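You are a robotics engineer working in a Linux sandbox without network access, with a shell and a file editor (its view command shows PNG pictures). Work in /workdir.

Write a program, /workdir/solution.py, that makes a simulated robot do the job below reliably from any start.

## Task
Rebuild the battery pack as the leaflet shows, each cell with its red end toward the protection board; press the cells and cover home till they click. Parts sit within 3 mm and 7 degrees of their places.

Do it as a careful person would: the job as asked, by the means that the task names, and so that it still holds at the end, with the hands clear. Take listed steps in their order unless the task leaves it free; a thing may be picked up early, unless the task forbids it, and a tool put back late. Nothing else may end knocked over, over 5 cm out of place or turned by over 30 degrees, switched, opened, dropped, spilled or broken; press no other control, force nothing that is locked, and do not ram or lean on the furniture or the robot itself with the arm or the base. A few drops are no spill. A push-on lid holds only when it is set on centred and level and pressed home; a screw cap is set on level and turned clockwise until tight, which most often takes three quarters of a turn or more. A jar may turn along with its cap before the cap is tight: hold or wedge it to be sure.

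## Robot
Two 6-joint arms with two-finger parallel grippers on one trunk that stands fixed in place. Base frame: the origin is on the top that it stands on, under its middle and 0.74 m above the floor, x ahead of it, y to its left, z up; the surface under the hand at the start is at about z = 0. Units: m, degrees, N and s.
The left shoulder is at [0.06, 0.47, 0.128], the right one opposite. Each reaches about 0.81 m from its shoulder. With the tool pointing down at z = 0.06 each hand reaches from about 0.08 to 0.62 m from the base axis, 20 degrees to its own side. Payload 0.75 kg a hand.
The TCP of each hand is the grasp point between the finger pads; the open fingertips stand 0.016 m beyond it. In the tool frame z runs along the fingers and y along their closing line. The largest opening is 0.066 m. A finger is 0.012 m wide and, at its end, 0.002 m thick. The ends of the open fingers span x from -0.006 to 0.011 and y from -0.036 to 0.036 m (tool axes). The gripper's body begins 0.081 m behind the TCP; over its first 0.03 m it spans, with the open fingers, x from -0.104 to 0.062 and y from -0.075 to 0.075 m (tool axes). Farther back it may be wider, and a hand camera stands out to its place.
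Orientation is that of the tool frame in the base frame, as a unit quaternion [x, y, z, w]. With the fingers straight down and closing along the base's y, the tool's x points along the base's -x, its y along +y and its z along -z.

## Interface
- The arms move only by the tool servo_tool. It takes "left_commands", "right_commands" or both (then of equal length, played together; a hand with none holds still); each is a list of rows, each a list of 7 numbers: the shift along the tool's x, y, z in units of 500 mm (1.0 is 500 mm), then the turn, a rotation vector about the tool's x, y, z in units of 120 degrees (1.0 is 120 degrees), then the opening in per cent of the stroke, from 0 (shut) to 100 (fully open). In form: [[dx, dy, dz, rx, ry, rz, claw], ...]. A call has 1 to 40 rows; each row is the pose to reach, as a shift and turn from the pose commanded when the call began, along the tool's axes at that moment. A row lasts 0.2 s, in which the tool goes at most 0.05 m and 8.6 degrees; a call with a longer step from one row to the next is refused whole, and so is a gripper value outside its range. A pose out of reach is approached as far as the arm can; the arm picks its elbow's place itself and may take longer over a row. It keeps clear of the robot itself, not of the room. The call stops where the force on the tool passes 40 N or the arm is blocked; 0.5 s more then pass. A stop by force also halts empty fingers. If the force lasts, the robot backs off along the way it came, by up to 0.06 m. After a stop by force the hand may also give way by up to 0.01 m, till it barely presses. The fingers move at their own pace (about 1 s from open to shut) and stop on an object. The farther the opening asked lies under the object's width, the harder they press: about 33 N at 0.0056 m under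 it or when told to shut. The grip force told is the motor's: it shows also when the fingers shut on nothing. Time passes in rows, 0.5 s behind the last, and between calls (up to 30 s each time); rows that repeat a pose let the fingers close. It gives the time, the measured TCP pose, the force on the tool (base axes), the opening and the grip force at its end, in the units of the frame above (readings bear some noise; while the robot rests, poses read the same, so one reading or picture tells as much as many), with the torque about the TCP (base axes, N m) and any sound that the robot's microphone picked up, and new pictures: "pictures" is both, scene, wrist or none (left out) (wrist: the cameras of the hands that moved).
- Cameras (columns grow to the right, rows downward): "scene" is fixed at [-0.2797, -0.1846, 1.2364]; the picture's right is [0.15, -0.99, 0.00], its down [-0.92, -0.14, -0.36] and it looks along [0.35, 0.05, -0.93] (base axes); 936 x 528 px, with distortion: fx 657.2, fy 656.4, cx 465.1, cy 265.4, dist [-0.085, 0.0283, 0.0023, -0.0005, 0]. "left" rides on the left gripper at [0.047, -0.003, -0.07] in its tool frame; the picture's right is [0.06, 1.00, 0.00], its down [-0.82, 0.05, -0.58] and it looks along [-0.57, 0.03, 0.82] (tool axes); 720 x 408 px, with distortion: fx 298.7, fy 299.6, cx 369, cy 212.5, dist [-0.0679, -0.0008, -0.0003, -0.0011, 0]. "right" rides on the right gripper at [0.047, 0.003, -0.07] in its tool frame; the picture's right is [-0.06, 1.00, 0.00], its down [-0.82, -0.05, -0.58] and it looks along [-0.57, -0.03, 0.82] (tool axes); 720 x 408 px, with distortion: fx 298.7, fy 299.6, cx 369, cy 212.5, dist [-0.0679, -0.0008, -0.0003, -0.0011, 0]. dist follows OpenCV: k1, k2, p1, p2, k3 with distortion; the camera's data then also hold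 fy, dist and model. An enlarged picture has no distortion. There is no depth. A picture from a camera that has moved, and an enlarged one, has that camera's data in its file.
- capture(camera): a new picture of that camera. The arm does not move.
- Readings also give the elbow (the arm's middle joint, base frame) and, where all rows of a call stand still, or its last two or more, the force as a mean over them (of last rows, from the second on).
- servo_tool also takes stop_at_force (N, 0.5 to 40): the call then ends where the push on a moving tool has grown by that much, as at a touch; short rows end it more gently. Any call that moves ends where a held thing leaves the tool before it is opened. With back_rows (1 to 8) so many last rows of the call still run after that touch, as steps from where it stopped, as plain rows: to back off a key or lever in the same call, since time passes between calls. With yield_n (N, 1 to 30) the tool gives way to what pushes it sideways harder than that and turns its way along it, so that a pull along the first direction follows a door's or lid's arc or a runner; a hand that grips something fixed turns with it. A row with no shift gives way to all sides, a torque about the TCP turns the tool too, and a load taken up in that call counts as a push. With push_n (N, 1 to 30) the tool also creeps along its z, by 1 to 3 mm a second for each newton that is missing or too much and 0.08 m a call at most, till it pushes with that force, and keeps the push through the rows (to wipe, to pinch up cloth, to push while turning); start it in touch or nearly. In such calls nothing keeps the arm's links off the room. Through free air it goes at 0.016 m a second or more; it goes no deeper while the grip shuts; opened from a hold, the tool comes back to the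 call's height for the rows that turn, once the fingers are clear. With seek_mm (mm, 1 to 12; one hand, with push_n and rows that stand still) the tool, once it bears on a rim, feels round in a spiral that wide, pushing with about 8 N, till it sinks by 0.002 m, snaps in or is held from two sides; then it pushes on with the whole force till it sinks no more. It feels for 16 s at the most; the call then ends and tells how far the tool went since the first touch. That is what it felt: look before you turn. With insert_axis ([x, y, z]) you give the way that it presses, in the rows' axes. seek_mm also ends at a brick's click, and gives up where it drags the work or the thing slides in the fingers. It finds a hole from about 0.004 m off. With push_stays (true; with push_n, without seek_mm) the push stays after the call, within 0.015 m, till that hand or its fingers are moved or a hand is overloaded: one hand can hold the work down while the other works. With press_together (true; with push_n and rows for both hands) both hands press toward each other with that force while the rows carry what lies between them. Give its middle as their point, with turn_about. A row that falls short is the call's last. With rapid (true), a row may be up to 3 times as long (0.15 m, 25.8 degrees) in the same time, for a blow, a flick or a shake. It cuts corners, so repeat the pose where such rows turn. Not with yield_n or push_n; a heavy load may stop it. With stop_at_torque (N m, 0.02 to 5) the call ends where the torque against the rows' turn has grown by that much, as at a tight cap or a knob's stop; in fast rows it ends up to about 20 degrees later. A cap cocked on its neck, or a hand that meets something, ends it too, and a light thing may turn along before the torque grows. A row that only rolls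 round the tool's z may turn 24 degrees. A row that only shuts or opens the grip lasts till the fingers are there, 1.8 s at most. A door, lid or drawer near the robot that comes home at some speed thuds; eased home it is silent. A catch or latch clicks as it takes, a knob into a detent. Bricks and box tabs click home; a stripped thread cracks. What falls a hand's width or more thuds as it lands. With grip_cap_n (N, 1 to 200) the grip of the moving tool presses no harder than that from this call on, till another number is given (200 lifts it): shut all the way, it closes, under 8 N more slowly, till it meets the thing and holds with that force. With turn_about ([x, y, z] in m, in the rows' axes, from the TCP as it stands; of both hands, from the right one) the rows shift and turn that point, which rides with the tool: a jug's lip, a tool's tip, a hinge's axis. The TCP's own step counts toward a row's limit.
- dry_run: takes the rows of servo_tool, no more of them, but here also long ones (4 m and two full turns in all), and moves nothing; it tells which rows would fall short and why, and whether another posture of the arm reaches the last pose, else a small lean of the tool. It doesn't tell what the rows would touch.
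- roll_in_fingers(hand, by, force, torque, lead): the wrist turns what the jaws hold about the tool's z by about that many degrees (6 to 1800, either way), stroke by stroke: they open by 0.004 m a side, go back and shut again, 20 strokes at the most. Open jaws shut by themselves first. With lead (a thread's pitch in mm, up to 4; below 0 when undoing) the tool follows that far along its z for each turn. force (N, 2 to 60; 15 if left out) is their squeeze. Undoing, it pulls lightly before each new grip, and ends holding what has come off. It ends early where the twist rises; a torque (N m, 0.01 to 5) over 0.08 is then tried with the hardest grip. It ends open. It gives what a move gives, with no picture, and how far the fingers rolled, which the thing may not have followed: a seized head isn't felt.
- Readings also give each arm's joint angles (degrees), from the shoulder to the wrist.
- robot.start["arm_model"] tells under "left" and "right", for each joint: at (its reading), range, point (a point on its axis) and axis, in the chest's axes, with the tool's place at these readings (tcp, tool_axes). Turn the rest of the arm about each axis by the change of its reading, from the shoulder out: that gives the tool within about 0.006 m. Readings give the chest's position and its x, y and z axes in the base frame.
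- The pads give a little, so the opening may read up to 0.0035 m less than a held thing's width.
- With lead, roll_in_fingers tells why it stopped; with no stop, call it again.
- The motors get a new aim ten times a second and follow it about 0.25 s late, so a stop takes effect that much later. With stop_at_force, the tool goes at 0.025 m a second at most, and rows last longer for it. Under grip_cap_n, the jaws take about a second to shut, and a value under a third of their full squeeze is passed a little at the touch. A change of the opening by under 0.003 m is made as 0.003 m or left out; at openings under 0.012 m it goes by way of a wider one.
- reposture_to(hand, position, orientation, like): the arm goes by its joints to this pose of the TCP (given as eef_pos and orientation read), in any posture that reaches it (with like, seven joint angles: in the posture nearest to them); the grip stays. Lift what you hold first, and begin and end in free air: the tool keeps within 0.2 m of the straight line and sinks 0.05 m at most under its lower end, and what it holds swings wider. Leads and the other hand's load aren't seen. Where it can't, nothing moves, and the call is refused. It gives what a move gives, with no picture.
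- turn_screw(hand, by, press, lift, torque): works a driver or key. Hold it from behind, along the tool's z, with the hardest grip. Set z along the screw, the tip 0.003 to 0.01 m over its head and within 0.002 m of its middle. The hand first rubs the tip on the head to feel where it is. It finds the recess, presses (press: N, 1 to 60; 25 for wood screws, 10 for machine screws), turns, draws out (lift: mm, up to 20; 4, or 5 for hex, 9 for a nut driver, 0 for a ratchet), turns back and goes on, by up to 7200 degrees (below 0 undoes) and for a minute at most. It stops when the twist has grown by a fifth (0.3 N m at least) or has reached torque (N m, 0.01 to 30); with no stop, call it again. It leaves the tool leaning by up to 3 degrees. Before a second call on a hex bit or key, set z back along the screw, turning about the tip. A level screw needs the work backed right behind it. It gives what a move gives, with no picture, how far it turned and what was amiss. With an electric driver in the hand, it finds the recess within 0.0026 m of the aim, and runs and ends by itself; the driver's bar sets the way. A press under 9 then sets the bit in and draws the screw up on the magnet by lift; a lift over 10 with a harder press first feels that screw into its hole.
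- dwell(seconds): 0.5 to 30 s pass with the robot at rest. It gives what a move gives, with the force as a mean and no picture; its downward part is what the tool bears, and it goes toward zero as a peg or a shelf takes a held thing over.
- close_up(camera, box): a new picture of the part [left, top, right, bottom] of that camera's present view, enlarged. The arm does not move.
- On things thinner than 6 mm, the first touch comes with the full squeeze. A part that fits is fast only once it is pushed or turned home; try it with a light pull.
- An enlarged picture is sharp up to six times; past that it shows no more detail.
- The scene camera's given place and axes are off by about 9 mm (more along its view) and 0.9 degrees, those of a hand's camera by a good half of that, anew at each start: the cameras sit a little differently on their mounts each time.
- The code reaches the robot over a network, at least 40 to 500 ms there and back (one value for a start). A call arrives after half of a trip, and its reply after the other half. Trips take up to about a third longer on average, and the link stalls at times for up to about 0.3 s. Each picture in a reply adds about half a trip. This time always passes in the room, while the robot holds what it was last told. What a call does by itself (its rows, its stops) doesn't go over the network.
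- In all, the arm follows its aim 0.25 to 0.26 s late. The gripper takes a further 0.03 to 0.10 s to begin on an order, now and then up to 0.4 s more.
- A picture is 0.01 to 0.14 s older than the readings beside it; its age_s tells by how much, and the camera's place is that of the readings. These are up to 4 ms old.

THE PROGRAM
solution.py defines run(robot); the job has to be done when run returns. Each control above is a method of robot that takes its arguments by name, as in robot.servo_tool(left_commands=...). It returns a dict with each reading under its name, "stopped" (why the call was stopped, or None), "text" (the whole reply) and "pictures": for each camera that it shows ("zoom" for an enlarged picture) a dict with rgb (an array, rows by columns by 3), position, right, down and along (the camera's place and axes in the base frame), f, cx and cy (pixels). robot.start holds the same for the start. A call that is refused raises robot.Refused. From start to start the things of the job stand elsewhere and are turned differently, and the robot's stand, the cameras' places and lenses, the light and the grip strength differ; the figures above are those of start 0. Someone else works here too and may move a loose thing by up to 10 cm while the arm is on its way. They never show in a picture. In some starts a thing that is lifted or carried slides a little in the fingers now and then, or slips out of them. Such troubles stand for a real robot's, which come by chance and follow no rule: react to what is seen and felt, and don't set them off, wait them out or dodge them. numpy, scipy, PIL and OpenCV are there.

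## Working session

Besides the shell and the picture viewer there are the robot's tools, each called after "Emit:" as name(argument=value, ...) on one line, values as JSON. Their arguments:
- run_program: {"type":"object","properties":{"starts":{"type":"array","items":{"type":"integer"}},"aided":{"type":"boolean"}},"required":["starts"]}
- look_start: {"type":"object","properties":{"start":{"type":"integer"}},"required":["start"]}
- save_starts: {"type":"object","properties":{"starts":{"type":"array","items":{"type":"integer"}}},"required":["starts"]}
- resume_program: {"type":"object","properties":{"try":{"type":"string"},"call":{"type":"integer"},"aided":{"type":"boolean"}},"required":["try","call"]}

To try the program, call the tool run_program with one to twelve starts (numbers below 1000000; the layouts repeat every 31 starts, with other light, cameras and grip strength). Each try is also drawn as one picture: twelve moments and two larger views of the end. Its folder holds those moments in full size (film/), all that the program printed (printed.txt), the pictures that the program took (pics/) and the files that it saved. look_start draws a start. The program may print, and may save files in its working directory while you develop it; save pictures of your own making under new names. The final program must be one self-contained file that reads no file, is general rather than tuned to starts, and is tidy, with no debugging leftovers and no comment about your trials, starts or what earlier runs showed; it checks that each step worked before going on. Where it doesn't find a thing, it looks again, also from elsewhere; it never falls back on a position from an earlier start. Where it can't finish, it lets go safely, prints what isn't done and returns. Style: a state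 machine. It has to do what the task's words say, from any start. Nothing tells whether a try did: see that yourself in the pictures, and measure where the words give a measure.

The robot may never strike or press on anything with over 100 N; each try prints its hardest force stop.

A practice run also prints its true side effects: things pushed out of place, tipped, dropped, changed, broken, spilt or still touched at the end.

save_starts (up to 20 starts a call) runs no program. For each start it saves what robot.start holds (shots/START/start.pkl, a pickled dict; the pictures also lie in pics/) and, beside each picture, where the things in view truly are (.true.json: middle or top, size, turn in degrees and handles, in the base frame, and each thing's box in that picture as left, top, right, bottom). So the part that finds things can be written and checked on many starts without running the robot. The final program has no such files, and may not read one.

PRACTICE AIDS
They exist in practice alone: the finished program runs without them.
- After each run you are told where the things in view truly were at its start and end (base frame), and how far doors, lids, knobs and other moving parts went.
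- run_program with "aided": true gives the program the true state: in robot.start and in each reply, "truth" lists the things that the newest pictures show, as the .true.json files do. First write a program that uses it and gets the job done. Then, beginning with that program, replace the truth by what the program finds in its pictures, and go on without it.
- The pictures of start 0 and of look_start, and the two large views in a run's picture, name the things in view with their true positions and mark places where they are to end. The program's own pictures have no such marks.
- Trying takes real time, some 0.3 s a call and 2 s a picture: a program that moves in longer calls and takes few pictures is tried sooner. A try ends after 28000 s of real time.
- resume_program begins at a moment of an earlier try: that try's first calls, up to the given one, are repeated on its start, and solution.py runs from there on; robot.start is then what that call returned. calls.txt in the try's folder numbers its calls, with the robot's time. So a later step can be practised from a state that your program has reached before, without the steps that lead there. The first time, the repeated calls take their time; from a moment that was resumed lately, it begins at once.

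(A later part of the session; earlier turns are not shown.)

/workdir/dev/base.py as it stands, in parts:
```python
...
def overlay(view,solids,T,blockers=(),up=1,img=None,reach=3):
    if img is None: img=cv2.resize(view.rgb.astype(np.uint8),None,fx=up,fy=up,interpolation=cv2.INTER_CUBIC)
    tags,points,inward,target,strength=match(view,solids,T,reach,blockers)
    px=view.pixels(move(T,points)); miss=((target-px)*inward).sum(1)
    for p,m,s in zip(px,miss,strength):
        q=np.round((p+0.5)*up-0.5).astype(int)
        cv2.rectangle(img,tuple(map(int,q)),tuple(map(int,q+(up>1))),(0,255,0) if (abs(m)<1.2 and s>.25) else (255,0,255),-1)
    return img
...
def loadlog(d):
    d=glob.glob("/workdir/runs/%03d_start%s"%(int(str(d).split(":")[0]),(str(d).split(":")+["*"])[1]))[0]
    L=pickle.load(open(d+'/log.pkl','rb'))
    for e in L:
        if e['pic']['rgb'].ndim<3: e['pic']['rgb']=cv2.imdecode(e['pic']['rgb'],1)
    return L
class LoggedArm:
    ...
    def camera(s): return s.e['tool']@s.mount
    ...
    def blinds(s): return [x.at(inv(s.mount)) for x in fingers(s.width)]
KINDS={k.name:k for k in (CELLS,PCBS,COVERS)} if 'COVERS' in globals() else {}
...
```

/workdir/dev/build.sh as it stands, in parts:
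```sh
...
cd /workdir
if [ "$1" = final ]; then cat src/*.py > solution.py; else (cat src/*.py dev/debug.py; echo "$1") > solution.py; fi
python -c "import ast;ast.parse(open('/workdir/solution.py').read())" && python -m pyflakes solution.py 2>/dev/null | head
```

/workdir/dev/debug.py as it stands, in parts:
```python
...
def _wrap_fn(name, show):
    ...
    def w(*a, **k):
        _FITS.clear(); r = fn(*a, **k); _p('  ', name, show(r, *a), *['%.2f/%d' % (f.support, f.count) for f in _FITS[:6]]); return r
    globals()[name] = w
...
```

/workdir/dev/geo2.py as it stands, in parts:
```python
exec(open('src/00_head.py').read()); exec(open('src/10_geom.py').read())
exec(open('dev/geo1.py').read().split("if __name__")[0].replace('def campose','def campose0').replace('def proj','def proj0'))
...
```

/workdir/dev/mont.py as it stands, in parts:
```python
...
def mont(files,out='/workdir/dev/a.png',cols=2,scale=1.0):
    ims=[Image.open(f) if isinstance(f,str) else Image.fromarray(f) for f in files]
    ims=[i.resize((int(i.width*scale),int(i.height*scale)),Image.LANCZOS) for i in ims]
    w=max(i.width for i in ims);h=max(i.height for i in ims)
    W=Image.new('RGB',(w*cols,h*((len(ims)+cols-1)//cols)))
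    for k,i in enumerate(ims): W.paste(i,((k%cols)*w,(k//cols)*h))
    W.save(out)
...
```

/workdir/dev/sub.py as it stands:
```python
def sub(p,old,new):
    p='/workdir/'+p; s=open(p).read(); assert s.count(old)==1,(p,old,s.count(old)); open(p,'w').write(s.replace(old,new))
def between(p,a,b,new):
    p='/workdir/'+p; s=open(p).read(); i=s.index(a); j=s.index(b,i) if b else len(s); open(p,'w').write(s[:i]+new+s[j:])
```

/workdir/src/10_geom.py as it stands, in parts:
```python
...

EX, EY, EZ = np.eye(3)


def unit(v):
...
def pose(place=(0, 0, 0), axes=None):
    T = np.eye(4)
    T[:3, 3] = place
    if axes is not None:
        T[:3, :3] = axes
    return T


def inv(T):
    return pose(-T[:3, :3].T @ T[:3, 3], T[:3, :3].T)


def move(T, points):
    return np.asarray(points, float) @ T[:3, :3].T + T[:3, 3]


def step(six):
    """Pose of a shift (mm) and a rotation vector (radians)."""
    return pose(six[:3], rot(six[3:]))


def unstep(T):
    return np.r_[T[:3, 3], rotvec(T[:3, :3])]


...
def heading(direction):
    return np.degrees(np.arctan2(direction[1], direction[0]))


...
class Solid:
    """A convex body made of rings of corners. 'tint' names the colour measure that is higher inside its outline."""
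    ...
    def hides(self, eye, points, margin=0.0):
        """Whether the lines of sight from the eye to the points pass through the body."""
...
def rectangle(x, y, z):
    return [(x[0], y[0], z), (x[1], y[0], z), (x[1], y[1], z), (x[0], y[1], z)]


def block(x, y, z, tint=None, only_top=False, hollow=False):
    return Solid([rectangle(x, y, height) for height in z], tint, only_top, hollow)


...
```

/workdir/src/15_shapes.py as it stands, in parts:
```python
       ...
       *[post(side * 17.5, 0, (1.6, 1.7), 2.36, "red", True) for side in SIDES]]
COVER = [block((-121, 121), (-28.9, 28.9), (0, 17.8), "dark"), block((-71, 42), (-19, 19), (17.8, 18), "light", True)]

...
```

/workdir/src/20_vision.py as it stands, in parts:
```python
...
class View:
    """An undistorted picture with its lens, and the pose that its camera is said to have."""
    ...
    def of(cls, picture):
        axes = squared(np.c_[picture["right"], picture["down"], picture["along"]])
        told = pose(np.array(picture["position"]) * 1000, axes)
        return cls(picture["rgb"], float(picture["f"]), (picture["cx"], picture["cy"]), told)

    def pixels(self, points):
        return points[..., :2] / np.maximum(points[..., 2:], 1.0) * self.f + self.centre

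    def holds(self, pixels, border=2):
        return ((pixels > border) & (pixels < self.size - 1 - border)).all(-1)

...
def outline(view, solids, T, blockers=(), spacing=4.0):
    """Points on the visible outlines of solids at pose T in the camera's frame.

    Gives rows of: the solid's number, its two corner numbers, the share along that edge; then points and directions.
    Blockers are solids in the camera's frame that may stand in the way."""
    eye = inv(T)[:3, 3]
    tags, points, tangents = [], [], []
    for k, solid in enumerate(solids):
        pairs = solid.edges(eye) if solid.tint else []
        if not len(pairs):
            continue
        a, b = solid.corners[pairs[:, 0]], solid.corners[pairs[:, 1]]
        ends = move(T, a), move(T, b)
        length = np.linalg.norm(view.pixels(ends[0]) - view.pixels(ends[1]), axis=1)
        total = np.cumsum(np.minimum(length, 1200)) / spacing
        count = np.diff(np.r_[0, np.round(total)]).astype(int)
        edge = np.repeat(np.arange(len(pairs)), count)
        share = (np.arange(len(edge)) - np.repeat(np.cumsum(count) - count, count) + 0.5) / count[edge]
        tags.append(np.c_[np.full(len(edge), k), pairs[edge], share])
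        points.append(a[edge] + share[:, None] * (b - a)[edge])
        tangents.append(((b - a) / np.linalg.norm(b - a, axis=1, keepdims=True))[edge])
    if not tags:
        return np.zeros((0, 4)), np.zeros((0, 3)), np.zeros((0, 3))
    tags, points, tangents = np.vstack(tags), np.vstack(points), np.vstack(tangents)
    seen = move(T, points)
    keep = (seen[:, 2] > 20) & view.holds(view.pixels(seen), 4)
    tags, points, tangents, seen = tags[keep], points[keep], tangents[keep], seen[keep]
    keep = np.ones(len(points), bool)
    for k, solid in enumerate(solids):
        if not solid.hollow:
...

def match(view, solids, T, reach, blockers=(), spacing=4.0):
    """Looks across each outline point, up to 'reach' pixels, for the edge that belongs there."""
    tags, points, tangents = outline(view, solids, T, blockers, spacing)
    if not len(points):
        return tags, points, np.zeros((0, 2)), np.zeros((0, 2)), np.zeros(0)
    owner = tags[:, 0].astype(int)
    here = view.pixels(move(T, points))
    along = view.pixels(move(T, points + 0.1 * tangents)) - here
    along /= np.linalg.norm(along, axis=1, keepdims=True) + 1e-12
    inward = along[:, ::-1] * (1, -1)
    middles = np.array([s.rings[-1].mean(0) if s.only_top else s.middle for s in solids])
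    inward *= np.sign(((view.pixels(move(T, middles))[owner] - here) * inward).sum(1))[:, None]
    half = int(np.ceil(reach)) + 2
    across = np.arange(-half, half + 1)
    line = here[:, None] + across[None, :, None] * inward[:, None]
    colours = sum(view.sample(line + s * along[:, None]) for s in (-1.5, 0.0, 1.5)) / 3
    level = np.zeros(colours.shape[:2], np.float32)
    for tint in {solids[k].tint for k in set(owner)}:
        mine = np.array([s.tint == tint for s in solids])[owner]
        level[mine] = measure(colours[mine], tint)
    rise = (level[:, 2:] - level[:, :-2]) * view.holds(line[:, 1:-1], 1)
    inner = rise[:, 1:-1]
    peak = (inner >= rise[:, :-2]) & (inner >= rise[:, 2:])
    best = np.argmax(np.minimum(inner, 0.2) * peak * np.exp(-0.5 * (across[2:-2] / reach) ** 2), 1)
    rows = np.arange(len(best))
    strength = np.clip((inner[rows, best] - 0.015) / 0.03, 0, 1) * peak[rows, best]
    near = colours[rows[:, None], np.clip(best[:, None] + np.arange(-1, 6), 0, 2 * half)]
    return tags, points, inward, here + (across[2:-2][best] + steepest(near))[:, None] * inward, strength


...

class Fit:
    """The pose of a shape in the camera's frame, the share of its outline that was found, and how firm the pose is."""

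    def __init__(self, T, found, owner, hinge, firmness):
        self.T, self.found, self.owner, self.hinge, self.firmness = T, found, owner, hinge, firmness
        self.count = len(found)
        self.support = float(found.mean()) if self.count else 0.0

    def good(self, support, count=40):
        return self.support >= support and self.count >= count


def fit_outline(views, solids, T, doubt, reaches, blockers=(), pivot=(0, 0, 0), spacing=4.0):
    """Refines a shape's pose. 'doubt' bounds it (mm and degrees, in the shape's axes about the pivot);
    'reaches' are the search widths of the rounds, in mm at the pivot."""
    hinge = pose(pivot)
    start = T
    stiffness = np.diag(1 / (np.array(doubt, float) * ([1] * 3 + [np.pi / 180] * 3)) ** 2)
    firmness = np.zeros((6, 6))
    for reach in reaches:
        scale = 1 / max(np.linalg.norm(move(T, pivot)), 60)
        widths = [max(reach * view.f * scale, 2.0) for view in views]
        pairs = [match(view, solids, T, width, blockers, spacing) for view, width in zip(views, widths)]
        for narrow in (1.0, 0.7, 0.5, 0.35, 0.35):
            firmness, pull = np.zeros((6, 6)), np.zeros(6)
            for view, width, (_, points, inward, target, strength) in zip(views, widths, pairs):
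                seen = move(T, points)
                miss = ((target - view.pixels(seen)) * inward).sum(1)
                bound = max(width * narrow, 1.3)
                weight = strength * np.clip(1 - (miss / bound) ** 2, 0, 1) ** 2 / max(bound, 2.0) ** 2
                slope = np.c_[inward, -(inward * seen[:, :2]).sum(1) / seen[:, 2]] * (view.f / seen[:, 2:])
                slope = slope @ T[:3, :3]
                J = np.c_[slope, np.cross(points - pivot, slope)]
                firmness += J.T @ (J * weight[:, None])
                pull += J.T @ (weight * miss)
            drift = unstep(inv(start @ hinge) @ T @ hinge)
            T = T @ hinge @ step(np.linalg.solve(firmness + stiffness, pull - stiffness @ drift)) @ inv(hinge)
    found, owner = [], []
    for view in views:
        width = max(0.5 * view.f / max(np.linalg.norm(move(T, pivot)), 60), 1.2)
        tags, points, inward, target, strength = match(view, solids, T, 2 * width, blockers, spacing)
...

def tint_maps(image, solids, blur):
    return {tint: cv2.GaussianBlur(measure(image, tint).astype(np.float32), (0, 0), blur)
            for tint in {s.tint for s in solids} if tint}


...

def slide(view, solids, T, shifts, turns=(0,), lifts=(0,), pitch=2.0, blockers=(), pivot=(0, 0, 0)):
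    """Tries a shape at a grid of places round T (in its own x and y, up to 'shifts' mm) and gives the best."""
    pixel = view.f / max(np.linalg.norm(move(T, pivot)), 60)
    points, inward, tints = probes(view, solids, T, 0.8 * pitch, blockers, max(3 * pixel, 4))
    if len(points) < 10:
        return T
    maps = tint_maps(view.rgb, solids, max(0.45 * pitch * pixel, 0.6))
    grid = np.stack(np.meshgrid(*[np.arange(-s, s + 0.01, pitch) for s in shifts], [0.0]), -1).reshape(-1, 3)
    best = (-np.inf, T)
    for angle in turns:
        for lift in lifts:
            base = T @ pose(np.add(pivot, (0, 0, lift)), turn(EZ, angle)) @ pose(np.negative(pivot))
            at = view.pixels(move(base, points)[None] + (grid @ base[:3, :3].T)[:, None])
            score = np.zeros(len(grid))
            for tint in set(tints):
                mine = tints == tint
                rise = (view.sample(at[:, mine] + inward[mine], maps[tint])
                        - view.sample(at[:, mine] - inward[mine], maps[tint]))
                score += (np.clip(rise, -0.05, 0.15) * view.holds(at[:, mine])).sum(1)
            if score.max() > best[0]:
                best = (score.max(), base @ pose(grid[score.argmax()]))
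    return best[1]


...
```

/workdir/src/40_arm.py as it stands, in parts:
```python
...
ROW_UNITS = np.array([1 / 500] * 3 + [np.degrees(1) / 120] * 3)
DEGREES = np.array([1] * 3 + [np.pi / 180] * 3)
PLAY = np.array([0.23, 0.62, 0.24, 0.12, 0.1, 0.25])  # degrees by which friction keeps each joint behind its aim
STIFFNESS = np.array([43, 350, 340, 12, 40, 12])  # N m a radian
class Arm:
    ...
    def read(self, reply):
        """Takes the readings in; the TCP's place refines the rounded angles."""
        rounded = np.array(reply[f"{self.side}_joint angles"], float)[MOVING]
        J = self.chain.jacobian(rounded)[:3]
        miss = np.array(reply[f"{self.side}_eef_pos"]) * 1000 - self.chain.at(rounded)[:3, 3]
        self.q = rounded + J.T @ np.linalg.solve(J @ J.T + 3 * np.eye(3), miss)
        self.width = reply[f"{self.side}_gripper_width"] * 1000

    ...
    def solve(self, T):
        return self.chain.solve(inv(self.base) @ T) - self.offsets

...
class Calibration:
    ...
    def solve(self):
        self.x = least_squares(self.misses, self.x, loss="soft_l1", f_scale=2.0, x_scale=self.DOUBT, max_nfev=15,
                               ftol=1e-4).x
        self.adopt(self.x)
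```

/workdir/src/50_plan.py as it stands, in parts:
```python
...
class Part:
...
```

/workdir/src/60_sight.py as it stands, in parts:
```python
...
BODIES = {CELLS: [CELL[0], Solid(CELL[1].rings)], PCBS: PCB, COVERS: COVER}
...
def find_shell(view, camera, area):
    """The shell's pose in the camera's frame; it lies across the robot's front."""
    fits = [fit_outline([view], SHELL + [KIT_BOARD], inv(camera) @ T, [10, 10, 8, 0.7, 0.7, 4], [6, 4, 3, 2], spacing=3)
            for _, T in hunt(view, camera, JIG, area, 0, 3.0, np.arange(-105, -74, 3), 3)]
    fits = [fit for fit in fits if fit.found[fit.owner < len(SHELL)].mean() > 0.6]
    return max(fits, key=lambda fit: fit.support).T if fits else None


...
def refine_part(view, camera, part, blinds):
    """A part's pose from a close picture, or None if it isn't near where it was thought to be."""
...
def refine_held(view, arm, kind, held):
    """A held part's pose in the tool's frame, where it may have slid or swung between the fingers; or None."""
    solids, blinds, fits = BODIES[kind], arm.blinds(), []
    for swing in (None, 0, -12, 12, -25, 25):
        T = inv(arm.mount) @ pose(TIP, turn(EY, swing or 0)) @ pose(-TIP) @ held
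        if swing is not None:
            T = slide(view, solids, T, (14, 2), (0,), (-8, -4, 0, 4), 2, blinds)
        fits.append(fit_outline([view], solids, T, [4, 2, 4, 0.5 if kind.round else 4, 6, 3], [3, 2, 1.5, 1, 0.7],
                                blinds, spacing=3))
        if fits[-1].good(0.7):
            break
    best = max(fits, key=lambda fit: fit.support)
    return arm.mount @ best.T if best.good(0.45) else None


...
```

View /workdir/start0/pics/000_scene.png

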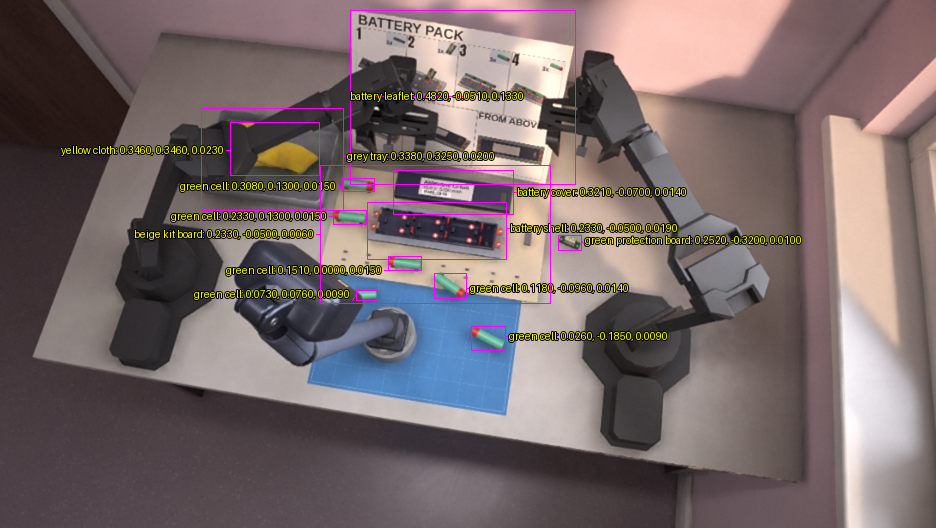

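```bash
cd /workdir/dev; cat > e1.py <<'EOF'
from sub import *
sub('src/15_shapes.py','''COVER = [block((-121, 121), (-28.9, 28.9), (0, 17.8), "dark"), block((-71, 42), (-19, 19), (17.8, 18), "light", True)]''',
'''COVER = [Solid([rectangle((-x, x), (-y, y), z) for x, y, z in ((120.6, 28.9, 0), (120.6, 28.9, 16.5), (119.1, 27.4, 18))],
               "dark"),
         block((-69.4, 42), (-19.3, 19.3), (18, 18.1), "light", True)]''')
# across edges
sub('src/20_vision.py','''        return tags, points, np.zeros((0, 2)), np.zeros((0, 2)), np.zeros(0)
    owner = tags[:, 0].astype(int)
''','''        return owner, points, tangents, np.zeros((0, 2)), np.zeros((0, 2)), np.zeros(0)
''')
sub('src/20_vision.py','''    tags, points, tangents = outline(view, solids, T, blockers, spacing)
    if not len(points):''','''    owner, points, tangents = outline(view, solids, T, blockers, spacing)
    if not len(points):''')
sub('src/20_vision.py','''    here = view.pixels(move(T, points))
    along = view.pixels(move(T, points + 0.1 * tangents)) - here
    along /= np.linalg.norm(along, axis=1, keepdims=True) + 1e-12
    inward = along[:, ::-1] * (1, -1)
    middles = np.array([s.rings[-1].mean(0) if s.only_top else s.middle for s in solids])
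    inward *= np.sign(((view.pixels(move(T, middles))[owner] - here) * inward).sum(1))[:, None]
    half =''','''    here, inward = inwards(view, solids, T, owner, points, tangents)
    along = inward[:, ::-1] * (1, -1)
    half =''')
sub('src/20_vision.py','''    return tags, points, inward, here + (across''','''    return owner, points, tangents, inward, here + (across''')
sub('src/20_vision.py','''def match(view,''','''def inwards(view, solids, T, owner, points, tangents):
    """The pixels of outline points, and the direction in the picture that leads from each into its solid."""
    here = view.pixels(move(T, points))
    along = view.pixels(move(T, points + 0.1 * tangents)) - here
    inward = along[:, ::-1] * (1, -1) / (np.linalg.norm(along, axis=1, keepdims=True) + 1e-12)
    middles = np.array([s.rings[-1].mean(0) if s.only_top else s.middle for s in solids])
    return here, inward * np.sign(((view.pixels(move(T, middles))[owner] - here) * inward).sum(1))[:, None]


def match(view,''')
between('src/20_vision.py','''    tags, points, tangents = outline(view, solids, T, blockers, spacing)
    owner = tags[:, 0].astype(int)
    seen = move(T, points)''','''def slide(''','''    owner, points, tangents = outline(view, solids, T, blockers, spacing)
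    offsets = inwards(view, solids, T, owner, points, tangents)[1] * np.maximum(width * view.f / move(T, points)[:, 2:], 1.2)
    return points, offsets, np.array([s.tint for s in solids])[owner]


''')
sub('src/20_vision.py','''    """Points on the visible outlines of solids at pose T in the camera's frame.

    Gives rows of: the solid's number, its two corner numbers, the share along that edge; then points and directions.
    Blockers''','''    """Points on the visible outlines of solids at pose T in the camera's frame: their solids' numbers, places, directions.

    Blockers''')
sub('src/20_vision.py','''    tags, points, tangents = [], [], []''','''    owner, points, tangents = [np.zeros(0, int)], [np.zeros((0, 3))], [np.zeros((0, 3))]''')
sub('src/20_vision.py','''        tags.append(np.c_[np.full(len(edge), k), pairs[edge], share])''','''        owner.append(np.full(len(edge), k))''')
between('src/20_vision.py','''    if not tags:''','''def inwards''','''    owner, points, tangents = map(np.concatenate, (owner, points, tangents))
    seen = move(T, points)
    keep = (seen[:, 2] > 20) & view.holds(view.pixels(seen), 4)
    owner, points, tangents, seen = owner[keep], points[keep], tangents[keep], seen[keep]
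    keep = np.ones(len(points), bool)
    for k, solid in enumerate(solids):
        if not solid.hollow:
            keep &= ~(solid.hides(eye, points, -0.05) & (owner != k))
    for solid in blockers:
        keep &= ~solid.hides(np.zeros(3), seen, 1.0)
    return owner[keep], points[keep], tangents[keep]


''')
between('src/20_vision.py','class Fit:','def tint_maps','''class Fit:
    """The pose of a shape in the camera's frame, which points of its outline were found, and how firm the pose is."""

    def __init__(self, T, found, owner, ends, hinge, firmness):
        self.T, self.found, self.owner, self.ends, self.hinge, self.firmness = T, found, owner, ends, hinge, firmness
        self.support = float(found.mean()) if len(found) else 0.0

    def good(self, support, count=40, among=slice(None)):
        return len(self.found[among]) >= count and self.found[among].mean() >= support

    def whole(self, support, count=40):
        """Whether the edges across the shape were found too; those along it fit just as well when it is shifted."""
        return self.good(support, count) and self.good(0.7 * support, 8, self.ends)


def fit_outline(view, solids, T, doubt, reaches, blockers=(), pivot=(0, 0, 0), spacing=4.0):
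    """Refines a shape's pose. 'doubt' bounds it (mm and degrees, in the shape's axes about the pivot);
    'reaches' are the search widths of the rounds, in mm at the pivot."""
    hinge, start = pose(pivot), T
    stiffness = np.diag(1 / (np.array(doubt, float) * DEGREES) ** 2)
    firmness = np.zeros((6, 6))
    for reach in reaches:
        width = max(reach * view.f / max(np.linalg.norm(move(T, pivot)), 60), 2.0)
        _, points, _, inward, target, strength = match(view, solids, T, width, blockers, spacing)
        for narrow in (1.0, 0.7, 0.5, 0.35, 0.35):
            seen = move(T, points)
            miss = ((target - view.pixels(seen)) * inward).sum(1)
            bound = max(width * narrow, 1.3)
            weight = strength * np.clip(1 - (miss / bound) ** 2, 0, 1) ** 2 / max(bound, 2.0) ** 2
            slope = np.c_[inward, -(inward * seen[:, :2]).sum(1) / seen[:, 2]] * (view.f / seen[:, 2:]) @ T[:3, :3]
            J = np.c_[slope, np.cross(points - pivot, slope)]
            firmness = J.T @ (J * weight[:, None])
            pull = J.T @ (weight * miss) - stiffness @ unstep(inv(start @ hinge) @ T @ hinge)
            T = T @ hinge @ step(np.linalg.solve(firmness + stiffness, pull)) @ inv(hinge)
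    width = max(0.5 * view.f / max(np.linalg.norm(move(T, pivot)), 60), 1.2)
    owner, points, tangents, inward, target, strength = match(view, solids, T, 2 * width, blockers, spacing)
    miss = ((target - view.pixels(move(T, points))) * inward).sum(1)
    return Fit(T, (np.abs(miss) < width) & (strength > 0.25), owner, np.abs(tangents[:, 0]) < 0.5, hinge, firmness)


''')
sub('src/40_arm.py','''DEGREES = np.array([1] * 3 + [np.pi / 180] * 3)
''','')
sub('src/10_geom.py','''EX, EY, EZ = np.eye(3)
''','''EX, EY, EZ = np.eye(3)
DEGREES = np.array([1] * 3 + [np.pi / 180] * 3)  # turns a shift and a turn in degrees into a step
''')
s=open('/workdir/src/60_sight.py').read().replace('fit_outline([view],','fit_outline(view,'); open('/workdir/src/60_sight.py','w').write(s)
sub('dev/base.py','tags,points,inward,target,strength=match','tags,points,_,inward,target,strength=match')
sub('dev/debug.py',"'%.2f/%d' % (f.support, f.count)","'%.2f/%d(e%.2f/%d)' % (f.support, len(f.found), f.found[f.ends].mean() if f.ends.any() else 0, f.ends.sum())")
EOF
python e1.py; cat > t26.py <<'EOF'
from base import *
import base
G=refine_part.__globals__
fo=G['fit_outline']; F=[]
def w(*a,**k):
    f=fo(*a,**k); F.append(f); return f
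G['fit_outline']=w
_f=lambda T:None if T is None else '(%.1f %.1f %.1f|y%.1f p%.1f r%.1f)' % (*T[:3, 3], heading(T[:3, 0]), np.degrees(np.arcsin(T[2, 0])), np.degrees(np.arcsin(T[2, 1])))
ff=lambda:['%.2f/%d(e%.2f/%d)' % (f.support, len(f.found), f.found[f.ends].mean() if f.ends.any() else 0, f.ends.sum()) for f in F]
if __name__=='__main__':
  for r in sys.argv[1:]:
    L=loadlog(r)
    for i,e in enumerate(L):
        F.clear()
        if e['name'] not in('approach','carry'): continue
        arm=LoggedArm(e); v=View.of(e['pic']); kind=KINDS[e['part'][0]]
        if e['name']=='approach': T=refine_part(v,arm.camera(),Part(kind,e['part'][1]),arm.blinds())
        else: T=refine_held(v,arm,kind,inv(e['hold']))
        print(r,i,e['name'],kind.name[:4],_f(T),*ff())
EOF
python t26.py 14 15:0 15:13
```

```text
14 13 approach prot (234.2 8.6 2.1|y76.9 p-0.4 r0.0) 0.99/365(e0.98/129)
14 15 approach prot (264.2 8.4 2.8|y179.9 p-0.2 r-0.0) 0.99/369(e0.98/120)
14 16 carry prot (2.8 2.3 23.9|y180.0 p-3.6 r0.9) 0.90/178(e0.87/79)
14 18 approach cell (-180.0 74.0 15.4|y-0.0 p-3.3 r0.0) 0.82/242(e0.58/79)
14 19 carry cell (0.8 0.0 8.9|y-180.0 p0.2 r-0.0) 0.91/119(e1.00/49)
14 20 approach cell (-179.7 -1.0 15.6|y-179.9 p0.6 r0.0) 0.96/248(e0.94/79)
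14 22 approach cell (-192.3 10.7 13.3|y89.3 p0.9 r0.0) 0.87/244(e0.67/79)
14 23 carry cell (5.0 -0.0 8.9|y179.5 p3.0 r-0.0) 0.97/129(e0.98/53)
14 24 approach cell (152.2 -87.6 18.5|y-179.9 p-0.9 r-0.0) 0.80/252(e0.65/78)
14 26 approach cell (89.6 -98.9 13.9|y86.4 p0.9 r0.0) 0.95/248(e0.91/76)
14 27 carry cell (4.1 2.5 5.8|y-179.4 p2.9 r-0.0) 0.86/140(e1.00/48)
14 28 approach cell (148.7 -51.2 16.9|y-171.4 p-0.1 r-0.0) 0.94/249(e0.87/77)
14 29 carry cell (4.8 2.7 5.9|y0.2 p-2.1 r0.0) 0.78/88(e1.00/22)
14 30 approach cell (-121.1 -114.4 11.9|y-33.4 p1.8 r0.0) 0.78/233(e0.82/71)
14 31 carry cell (4.8 0.3 8.4|y180.0 p1.1 r0.0) 0.91/128(e0.81/52)
14 32 approach cell (30.4 -103.4 15.6|y-134.2 p0.2 r0.0) 0.95/254(e0.93/80)
14 33 carry cell (10.0 2.4 8.0|y0.9 p-4.6 r-0.0) 0.64/109(e0.32/22) 0.68/99(e0.32/22) 0.50/107(e0.05/19) 0.62/90(e0.29/24) 0.46/134(e0.36/44) 0.55/84(e0.17/24)
14 37 approach cove (84.9 95.9 4.2|y-2.3 p0.3 r0.4) 0.88/670(e1.00/92)
14 38 carry cove (2.1 2.3 21.0|y-0.3 p0.7 r-1.0) 0.98/793(e1.00/97)
15:0 14 approach prot (269.4 18.8 0.6|y163.3 p-0.2 r0.0) 0.99/351(e0.97/122)
15:0 15 carry prot (3.4 0.2 23.1|y-179.4 p-0.2 r-0.4) 0.89/149(e0.81/77)
15:0 16 carry prot (3.2 0.1 23.7|y-179.3 p-1.2 r0.0) 0.97/148(e0.97/77)
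15:0 18 approach prot (104.5 0.0 18.2|y-89.4 p-0.5 r0.2) 0.85/473(e0.95/177)
15:0 19 carry prot (3.0 0.1 24.2|y-89.7 p0.2 r-5.4) 1.00/217(e1.00/41)
15:0 21 approach prot (104.3 0.5 18.2|y-90.2 p-0.5 r0.2) 0.85/474(e0.93/178)
15:0 22 carry prot (2.3 0.1 24.9|y-89.4 p-0.0 r-5.2) 0.98/209(e1.00/37)
15:0 24 approach prot (104.2 0.7 18.3|y-89.7 p-0.6 r0.7) 0.85/478(e0.95/182)
15:0 25 carry prot (3.4 0.1 24.1|y-89.6 p-0.2 r-5.6) 0.96/221(e0.98/45)
15:0 27 approach prot (104.1 0.9 18.1|y-89.5 p-0.5 r0.5) 0.86/476(e0.95/179)
15:0 28 carry prot (1.4 0.2 24.2|y-89.6 p-0.5 r-5.6) 0.96/188(e1.00/28)
15:0 30 approach prot (104.3 0.6 18.3|y-89.9 p-0.5 r0.4) 0.87/479(e0.95/182)
15:0 31 carry prot (2.3 0.2 23.8|y-89.5 p0.1 r-5.3) 0.99/203(e1.00/33)
15:0 33 approach prot (104.2 1.0 18.2|y-89.9 p-0.5 r0.5) 0.86/474(e0.94/179)
15:0 34 carry prot (2.2 0.2 23.4|y-89.3 p-0.3 r-5.5) 0.97/198(e1.00/31)
15:0 36 approach prot (104.2 0.0 18.0|y-89.5 p-0.6 r0.1) 0.85/474(e0.93/179)
15:0 37 carry prot (3.2 0.1 23.7|y-89.6 p-0.4 r-4.8) 0.96/219(e1.00/43)
15:0 39 approach cell (-179.8 75.1 13.6|y-0.3 p0.9 r-0.0) 0.82/241(e0.69/72)
15:0 40 carry cell (1.4 0.1 10.6|y-179.9 p0.6 r0.0) 0.89/124(e0.80/49)
15:0 41 approach cell (-179.7 -0.3 16.0|y180.0 p-0.4 r-0.0) 0.84/247(e0.65/75)
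15:0 42 carry cell (2.7 -0.1 9.4|y-179.3 p1.8 r0.0) 1.00/124(e1.00/50)
15:0 43 approach cell (46.2 -114.5 14.9|y-26.6 p0.5 r0.0) 0.99/238(e0.99/74)
15:0 44 carry cell (4.1 0.2 8.3|y0.3 p0.9 r0.0) 0.81/88(e0.46/24)
15:0 45 approach cell (-52.3 -82.8 11.5|y179.3 p1.6 r0.0) 0.88/229(e0.77/69)
15:0 46 carry cell (1.9 0.1 11.9|y-179.8 p6.5 r0.0) 0.86/121(e0.73/52)
15:0 47 approach cell (136.8 -206.0 11.0|y161.2 p-0.6 r0.0) 0.87/241(e0.65/72)
15:0 48 carry cell (2.5 0.2 12.3|y-178.7 p-3.1 r-0.0) 0.87/122(e0.72/46)
15:0 49 approach cell (-124.3 -159.8 11.0|y-169.1 p-1.1 r0.0) 0.91/239(e0.74/77)
15:0 50 carry cell (2.6 0.2 11.6|y-179.8 p0.8 r0.0) 0.73/126(e0.65/49)
15:0 54 approach cove (18.6 87.9 4.3|y0.0 p0.0 r0.2) 0.93/638(e0.47/55)
15:0 55 carry cove (2.8 -0.9 20.9|y179.9 p0.7 r5.8) 0.94/811(e0.49/55)
15:13 13 approach prot (226.9 -84.8 3.8|y144.9 p6.9 r5.9) 1.00/366(e1.00/118)
15:13 14 carry prot (4.3 -0.1 23.1|y-179.5 p-0.5 r0.0) 0.81/153(e0.74/78)
15:13 15 carry prot (3.9 0.1 23.5|y-179.6 p-3.1 r-0.3) 0.98/157(e0.97/77)
15:13 17 approach cell (-179.7 75.0 14.9|y0.1 p-0.7 r-0.1) 0.99/270(e0.99/79)
15:13 18 carry cell (2.6 0.1 8.8|y179.9 p4.6 r0.0) 0.82/146(e0.73/56)
15:13 19 approach cell (-49.3 -82.0 15.8|y-180.0 p-1.0 r0.0) 0.97/289(e1.00/84)
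15:13 20 carry cell (2.8 0.1 8.4|y-179.9 p3.8 r0.0) 0.92/146(e0.88/56)
15:13 21 approach cell (163.6 -136.8 14.1|y-86.3 p-6.5 r0.1) 0.94/238(e0.88/81)
15:13 22 carry cell (3.6 0.1 6.7|y179.9 p9.6 r-0.1) 0.98/135(e0.97/60)
15:13 23 approach cell (-231.4 -4.4 9.5|y-96.0 p0.6 r-0.0) 0.97/285(e0.98/60)
15:13 24 carry cell (10.5 0.1 11.2|y179.2 p3.3 r-0.0) 1.00/171(e1.00/59)
15:13 25 approach cell (-130.0 -81.6 15.8|y175.0 p-1.3 r-0.0) 0.96/296(e0.99/83)
15:13 26 carry cell (11.6 0.1 7.4|y179.8 p1.9 r0.0) 0.99/173(e0.98/61)
15:13 29 approach cell (-13.2 -13.4 34.8|y1.3 p8.3 r-0.1) 0.86/235(e0.73/71)
15:13 30 carry cell (1.2 0.2 10.9|y-179.2 p-8.8 r-0.0) 0.94/120(e1.00/43)
15:13 31 approach cell (-32.3 -167.2 8.7|y-11.2 p-1.3 r-0.0) 0.96/264(e0.99/78)
15:13 32 carry cell (11.5 -0.1 10.2|y0.5 p-2.0 r-0.0) 0.84/119(e0.57/28)
15:13 37 approach cove (31.1 80.0 3.5|y0.0 p-0.5 r-0.1) 0.68/631(e0.23/56) 0.53/728(e0.17/59) 0.67/638(e0.16/56)
15:13 38 carry cove (1.2 -1.4 23.5|y179.7 p-1.5 r7.8) 0.81/801(e0.25/53)
15:13 39 carry cove (1.2 -0.4 21.5|y-179.9 p2.6 r2.6) 0.82/824(e0.24/50)
15:13 40 carry cove (1.7 -0.0 20.3|y179.7 p7.2 r-0.3) 0.83/814(e0.24/54)
15:13 41 carry cove (1.3 0.2 18.7|y179.8 p11.5 r-3.2) 0.79/857(e0.15/55)
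15:13 42 carry cove (0.4 0.6 13.3|y179.3 p17.4 r-7.7) 0.73/874(e0.13/55)
15:13 45 approach cove (136.0 -145.8 4.4|y-135.7 p-1.1 r-3.2) 0.94/592(e1.00/89)
15:13 46 carry cove (2.5 0.6 19.5|y1.0 p8.0 r5.3) 0.97/734(e0.99/99)
```

```bash
cd /workdir/dev; cat > t27.py <<'EOF'
from t26 import *
ims=[]
for a in sys.argv[1:]:
    r,i=a.split('/'); e=loadlog(r)[int(i)]; F.clear()
    arm=LoggedArm(e); v=View.of(e['pic']); kind=KINDS[e['part'][0]]
    if e['name']!='carry': T=refine_part(v,arm.camera(),Part(kind,e['part'][1]),arm.blinds()); S=kind.solids
    else: T=refine_held(v,arm,kind,inv(e['hold'])); S=BODIES[kind]
    f=max(F,key=lambda f:f.support); print(a,*ff())
    ims.append(overlay(v,S,f.T,arm.blinds(),img=gam(v.rgb)))
mont(ims)
EOF
python t27.py 15:0/54 15:0/55 14/33 15:0/44
```

```text
15:0/54 0.93/638(e0.47/55)
15:0/55 0.94/811(e0.49/55)
14/33 0.64/109(e0.32/22) 0.68/99(e0.32/22) 0.50/107(e0.05/19) 0.62/90(e0.29/24) 0.46/134(e0.36/44) 0.55/84(e0.17/24)
15:0/44 0.81/88(e0.46/24)
```

View /workdir/dev/a.png

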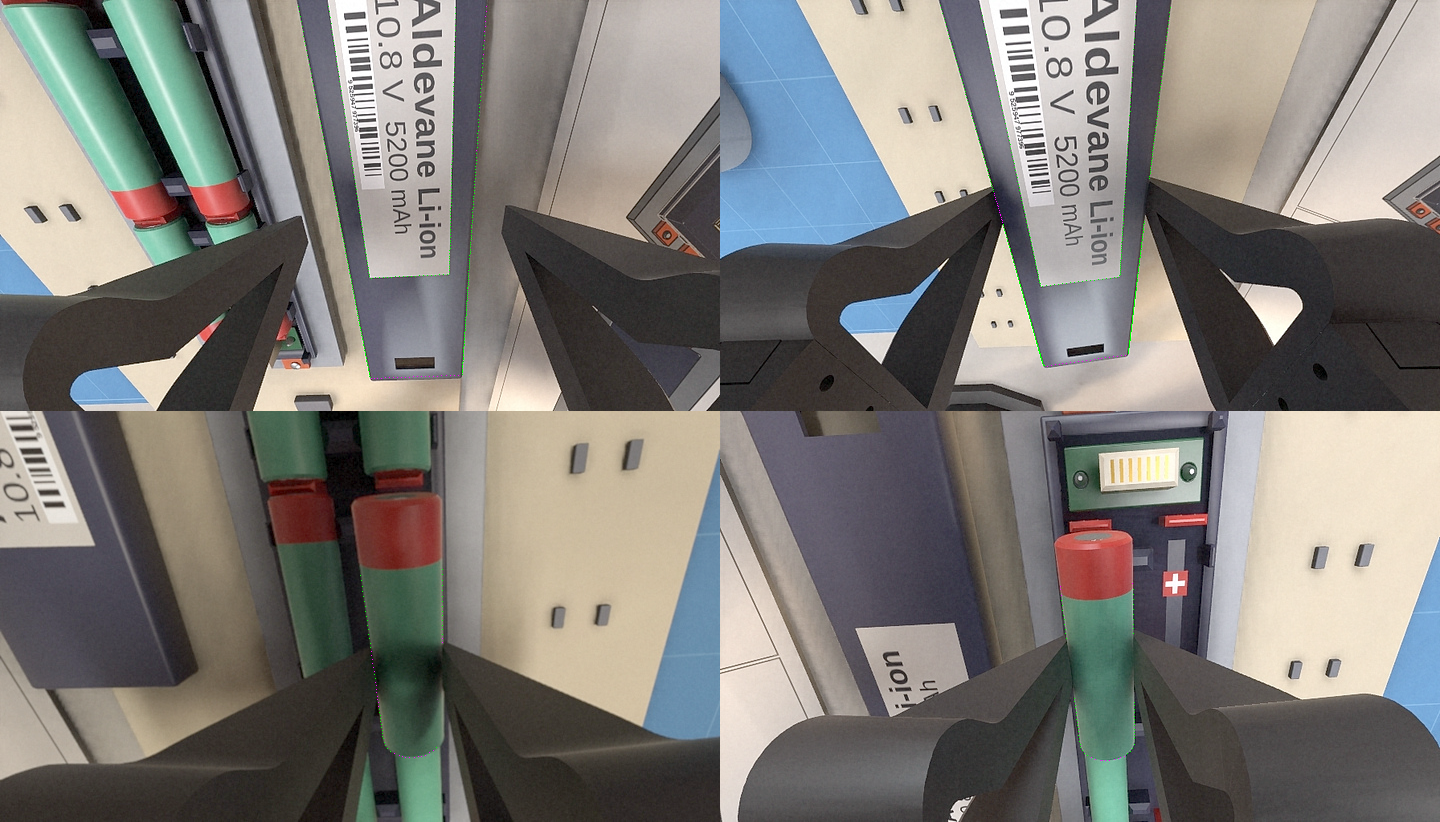

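```bash
cd /workdir/dev; cat > t28.py <<'EOF'
from t26 import *
ims=[]
for r,i in (('15:0',54),('15:0',55),('14',37),('15:13',46)):
    e=loadlog(r)[int(i)]; F.clear()
    arm=LoggedArm(e); v=View.of(e['pic']); kind=KINDS[e['part'][0]]
    if e['name']!='carry': T=refine_part(v,arm.camera(),Part(kind,e['part'][1]),arm.blinds()); S=kind.solids
    else: T=refine_held(v,arm,kind,inv(e['hold'])); S=BODIES[kind]
    f=max(F,key=lambda f:f.support)
    owner,points,tan,inward,target,strength=match(v,S,f.T,5,arm.blinds())
    miss=((target-v.pixels(move(f.T,points)))*inward).sum(1); ends=np.abs(tan[:,0])<.5
    for x in np.unique(np.round(points[ends,0],1)):
        m=ends&(np.abs(points[:,0]-x)<.06)
        if m.sum()>5:
            mm=np.linalg.norm(v.pixels(move(f.T,points[m][m.sum()//2]+(1,0,0)))-v.pixels(move(f.T,points[m][m.sum()//2])))
            print(r,i,'x',x,'z',points[m,2].mean().round(1),m.sum(),'miss px',np.median(miss[m]).round(2),'px/mm',mm.round(2),strength[m].mean().round(2),'eye',inv(f.T)[:3,3])
    im=overlay(v,S,f.T,arm.blinds(),up=3,img=cv2.resize(gam(v.rgb),None,fx=3,fy=3,interpolation=cv2.INTER_CUBIC))
    ims.append(im[-408:,800:1520])
mont(ims)
EOF
python t28.py; sed -i 's/solids, blinds, fits = BODIES\[kind\], arm.blinds(), \[\]/solids, blinds, fits = kind.solids, arm.blinds(), []/' ../src/60_sight.py;  python t26.py 14 15:0 15:13 | grep "carry cell"
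```

```text
15:0 54 x 42.0 z 18.1 20 miss px -0.02 px/mm 1.67 1.0 eye [-48.03   3.85 143.72]
15:0 54 x 119.1 z 18.0 22 miss px -3.06 px/mm 1.02 1.0 eye [-48.03   3.85 143.72]
15:0 55 x 42.0 z 18.1 20 miss px 0.0 px/mm 1.41 1.0 eye [-49.22  -5.25  99.48]
15:0 55 x 119.1 z 18.0 21 miss px -1.99 px/mm 0.74 1.0 eye [-49.22  -5.25  99.48]
14 37 x -119.1 z 18.0 21 miss px 0.07 px/mm 0.98 1.0 eye [ 45.17  -3.25 137.41]
14 37 x -69.4 z 18.1 18 miss px -0.02 px/mm 1.36 1.0 eye [ 45.17  -3.25 137.41]
14 37 x 42.0 z 18.1 29 miss px -0.0 px/mm 3.7 1.0 eye [ 45.17  -3.25 137.41]
15:13 46 x -119.1 z 18.0 22 miss px 0.03 px/mm 0.92 0.93 eye [33.54 -8.14 96.44]
15:13 46 x -69.4 z 18.1 19 miss px -0.27 px/mm 1.32 1.0 eye [33.54 -8.14 96.44]
15:13 46 x 42.0 z 18.1 33 miss px -0.04 px/mm 4.12 1.0 eye [33.54 -8.14 96.44]
14 19 carry cell (0.8 -0.0 9.0|y-179.9 p-0.6 r-0.0) 0.90/159(e0.97/73)
14 23 carry cell (5.0 -0.0 8.9|y179.5 p2.8 r-0.0) 0.95/169(e0.97/78)
14 27 carry cell (4.1 2.4 5.8|y-179.4 p2.7 r-0.0) 0.85/170(e0.91/70)
14 29 carry cell (3.3 2.3 7.9|y-0.0 p-0.6 r0.0) 0.81/175(e0.88/75)
14 31 carry cell (4.8 0.3 8.4|y-180.0 p1.3 r0.0) 0.90/172(e0.85/79)
14 33 carry cell (10.9 2.7 6.0|y-0.7 p4.7 r-0.0) 0.76/208(e0.67/75)
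15:0 40 carry cell (1.5 0.1 10.5|y-179.8 p-0.3 r0.0) 0.91/168(e0.85/73)
15:0 42 carry cell (2.8 -0.0 9.3|y-179.3 p0.6 r0.0) 0.99/166(e0.99/72)
15:0 44 carry cell (2.9 0.1 8.5|y0.4 p0.2 r0.0) 0.84/173(e0.65/75)
15:0 46 carry cell (4.9 0.2 9.6|y179.7 p1.0 r-0.0) 0.91/170(e0.80/75)
15:0 48 carry cell (2.4 0.2 12.4|y-178.6 p-2.6 r-0.0) 0.89/162(e0.80/69)
15:0 50 carry cell (2.6 0.2 11.6|y-179.8 p-0.2 r0.0) 0.76/169(e0.74/72)
15:13 18 carry cell (2.8 0.0 8.1|y-179.9 p2.9 r0.0) 0.81/194(e0.72/83)
15:13 20 carry cell (3.0 -0.1 7.7|y-179.5 p2.1 r0.0) 0.85/194(e0.83/83)
15:13 22 carry cell (3.6 0.1 6.7|y179.9 p9.3 r-0.1) 0.96/178(e0.95/87)
15:13 24 carry cell (10.6 -0.1 10.9|y179.5 p2.5 r0.0) 0.97/221(e0.99/88)
15:13 26 carry cell (11.5 0.1 7.2|y179.9 p1.1 r0.0) 0.98/222(e1.00/87)
15:13 30 carry cell (1.4 0.2 10.9|y-179.2 p-10.2 r-0.1) 0.91/163(e0.92/64)
15:13 32 carry cell (12.2 -0.1 9.6|y0.6 p-2.2 r-0.0) 0.92/244(e0.88/95)
```

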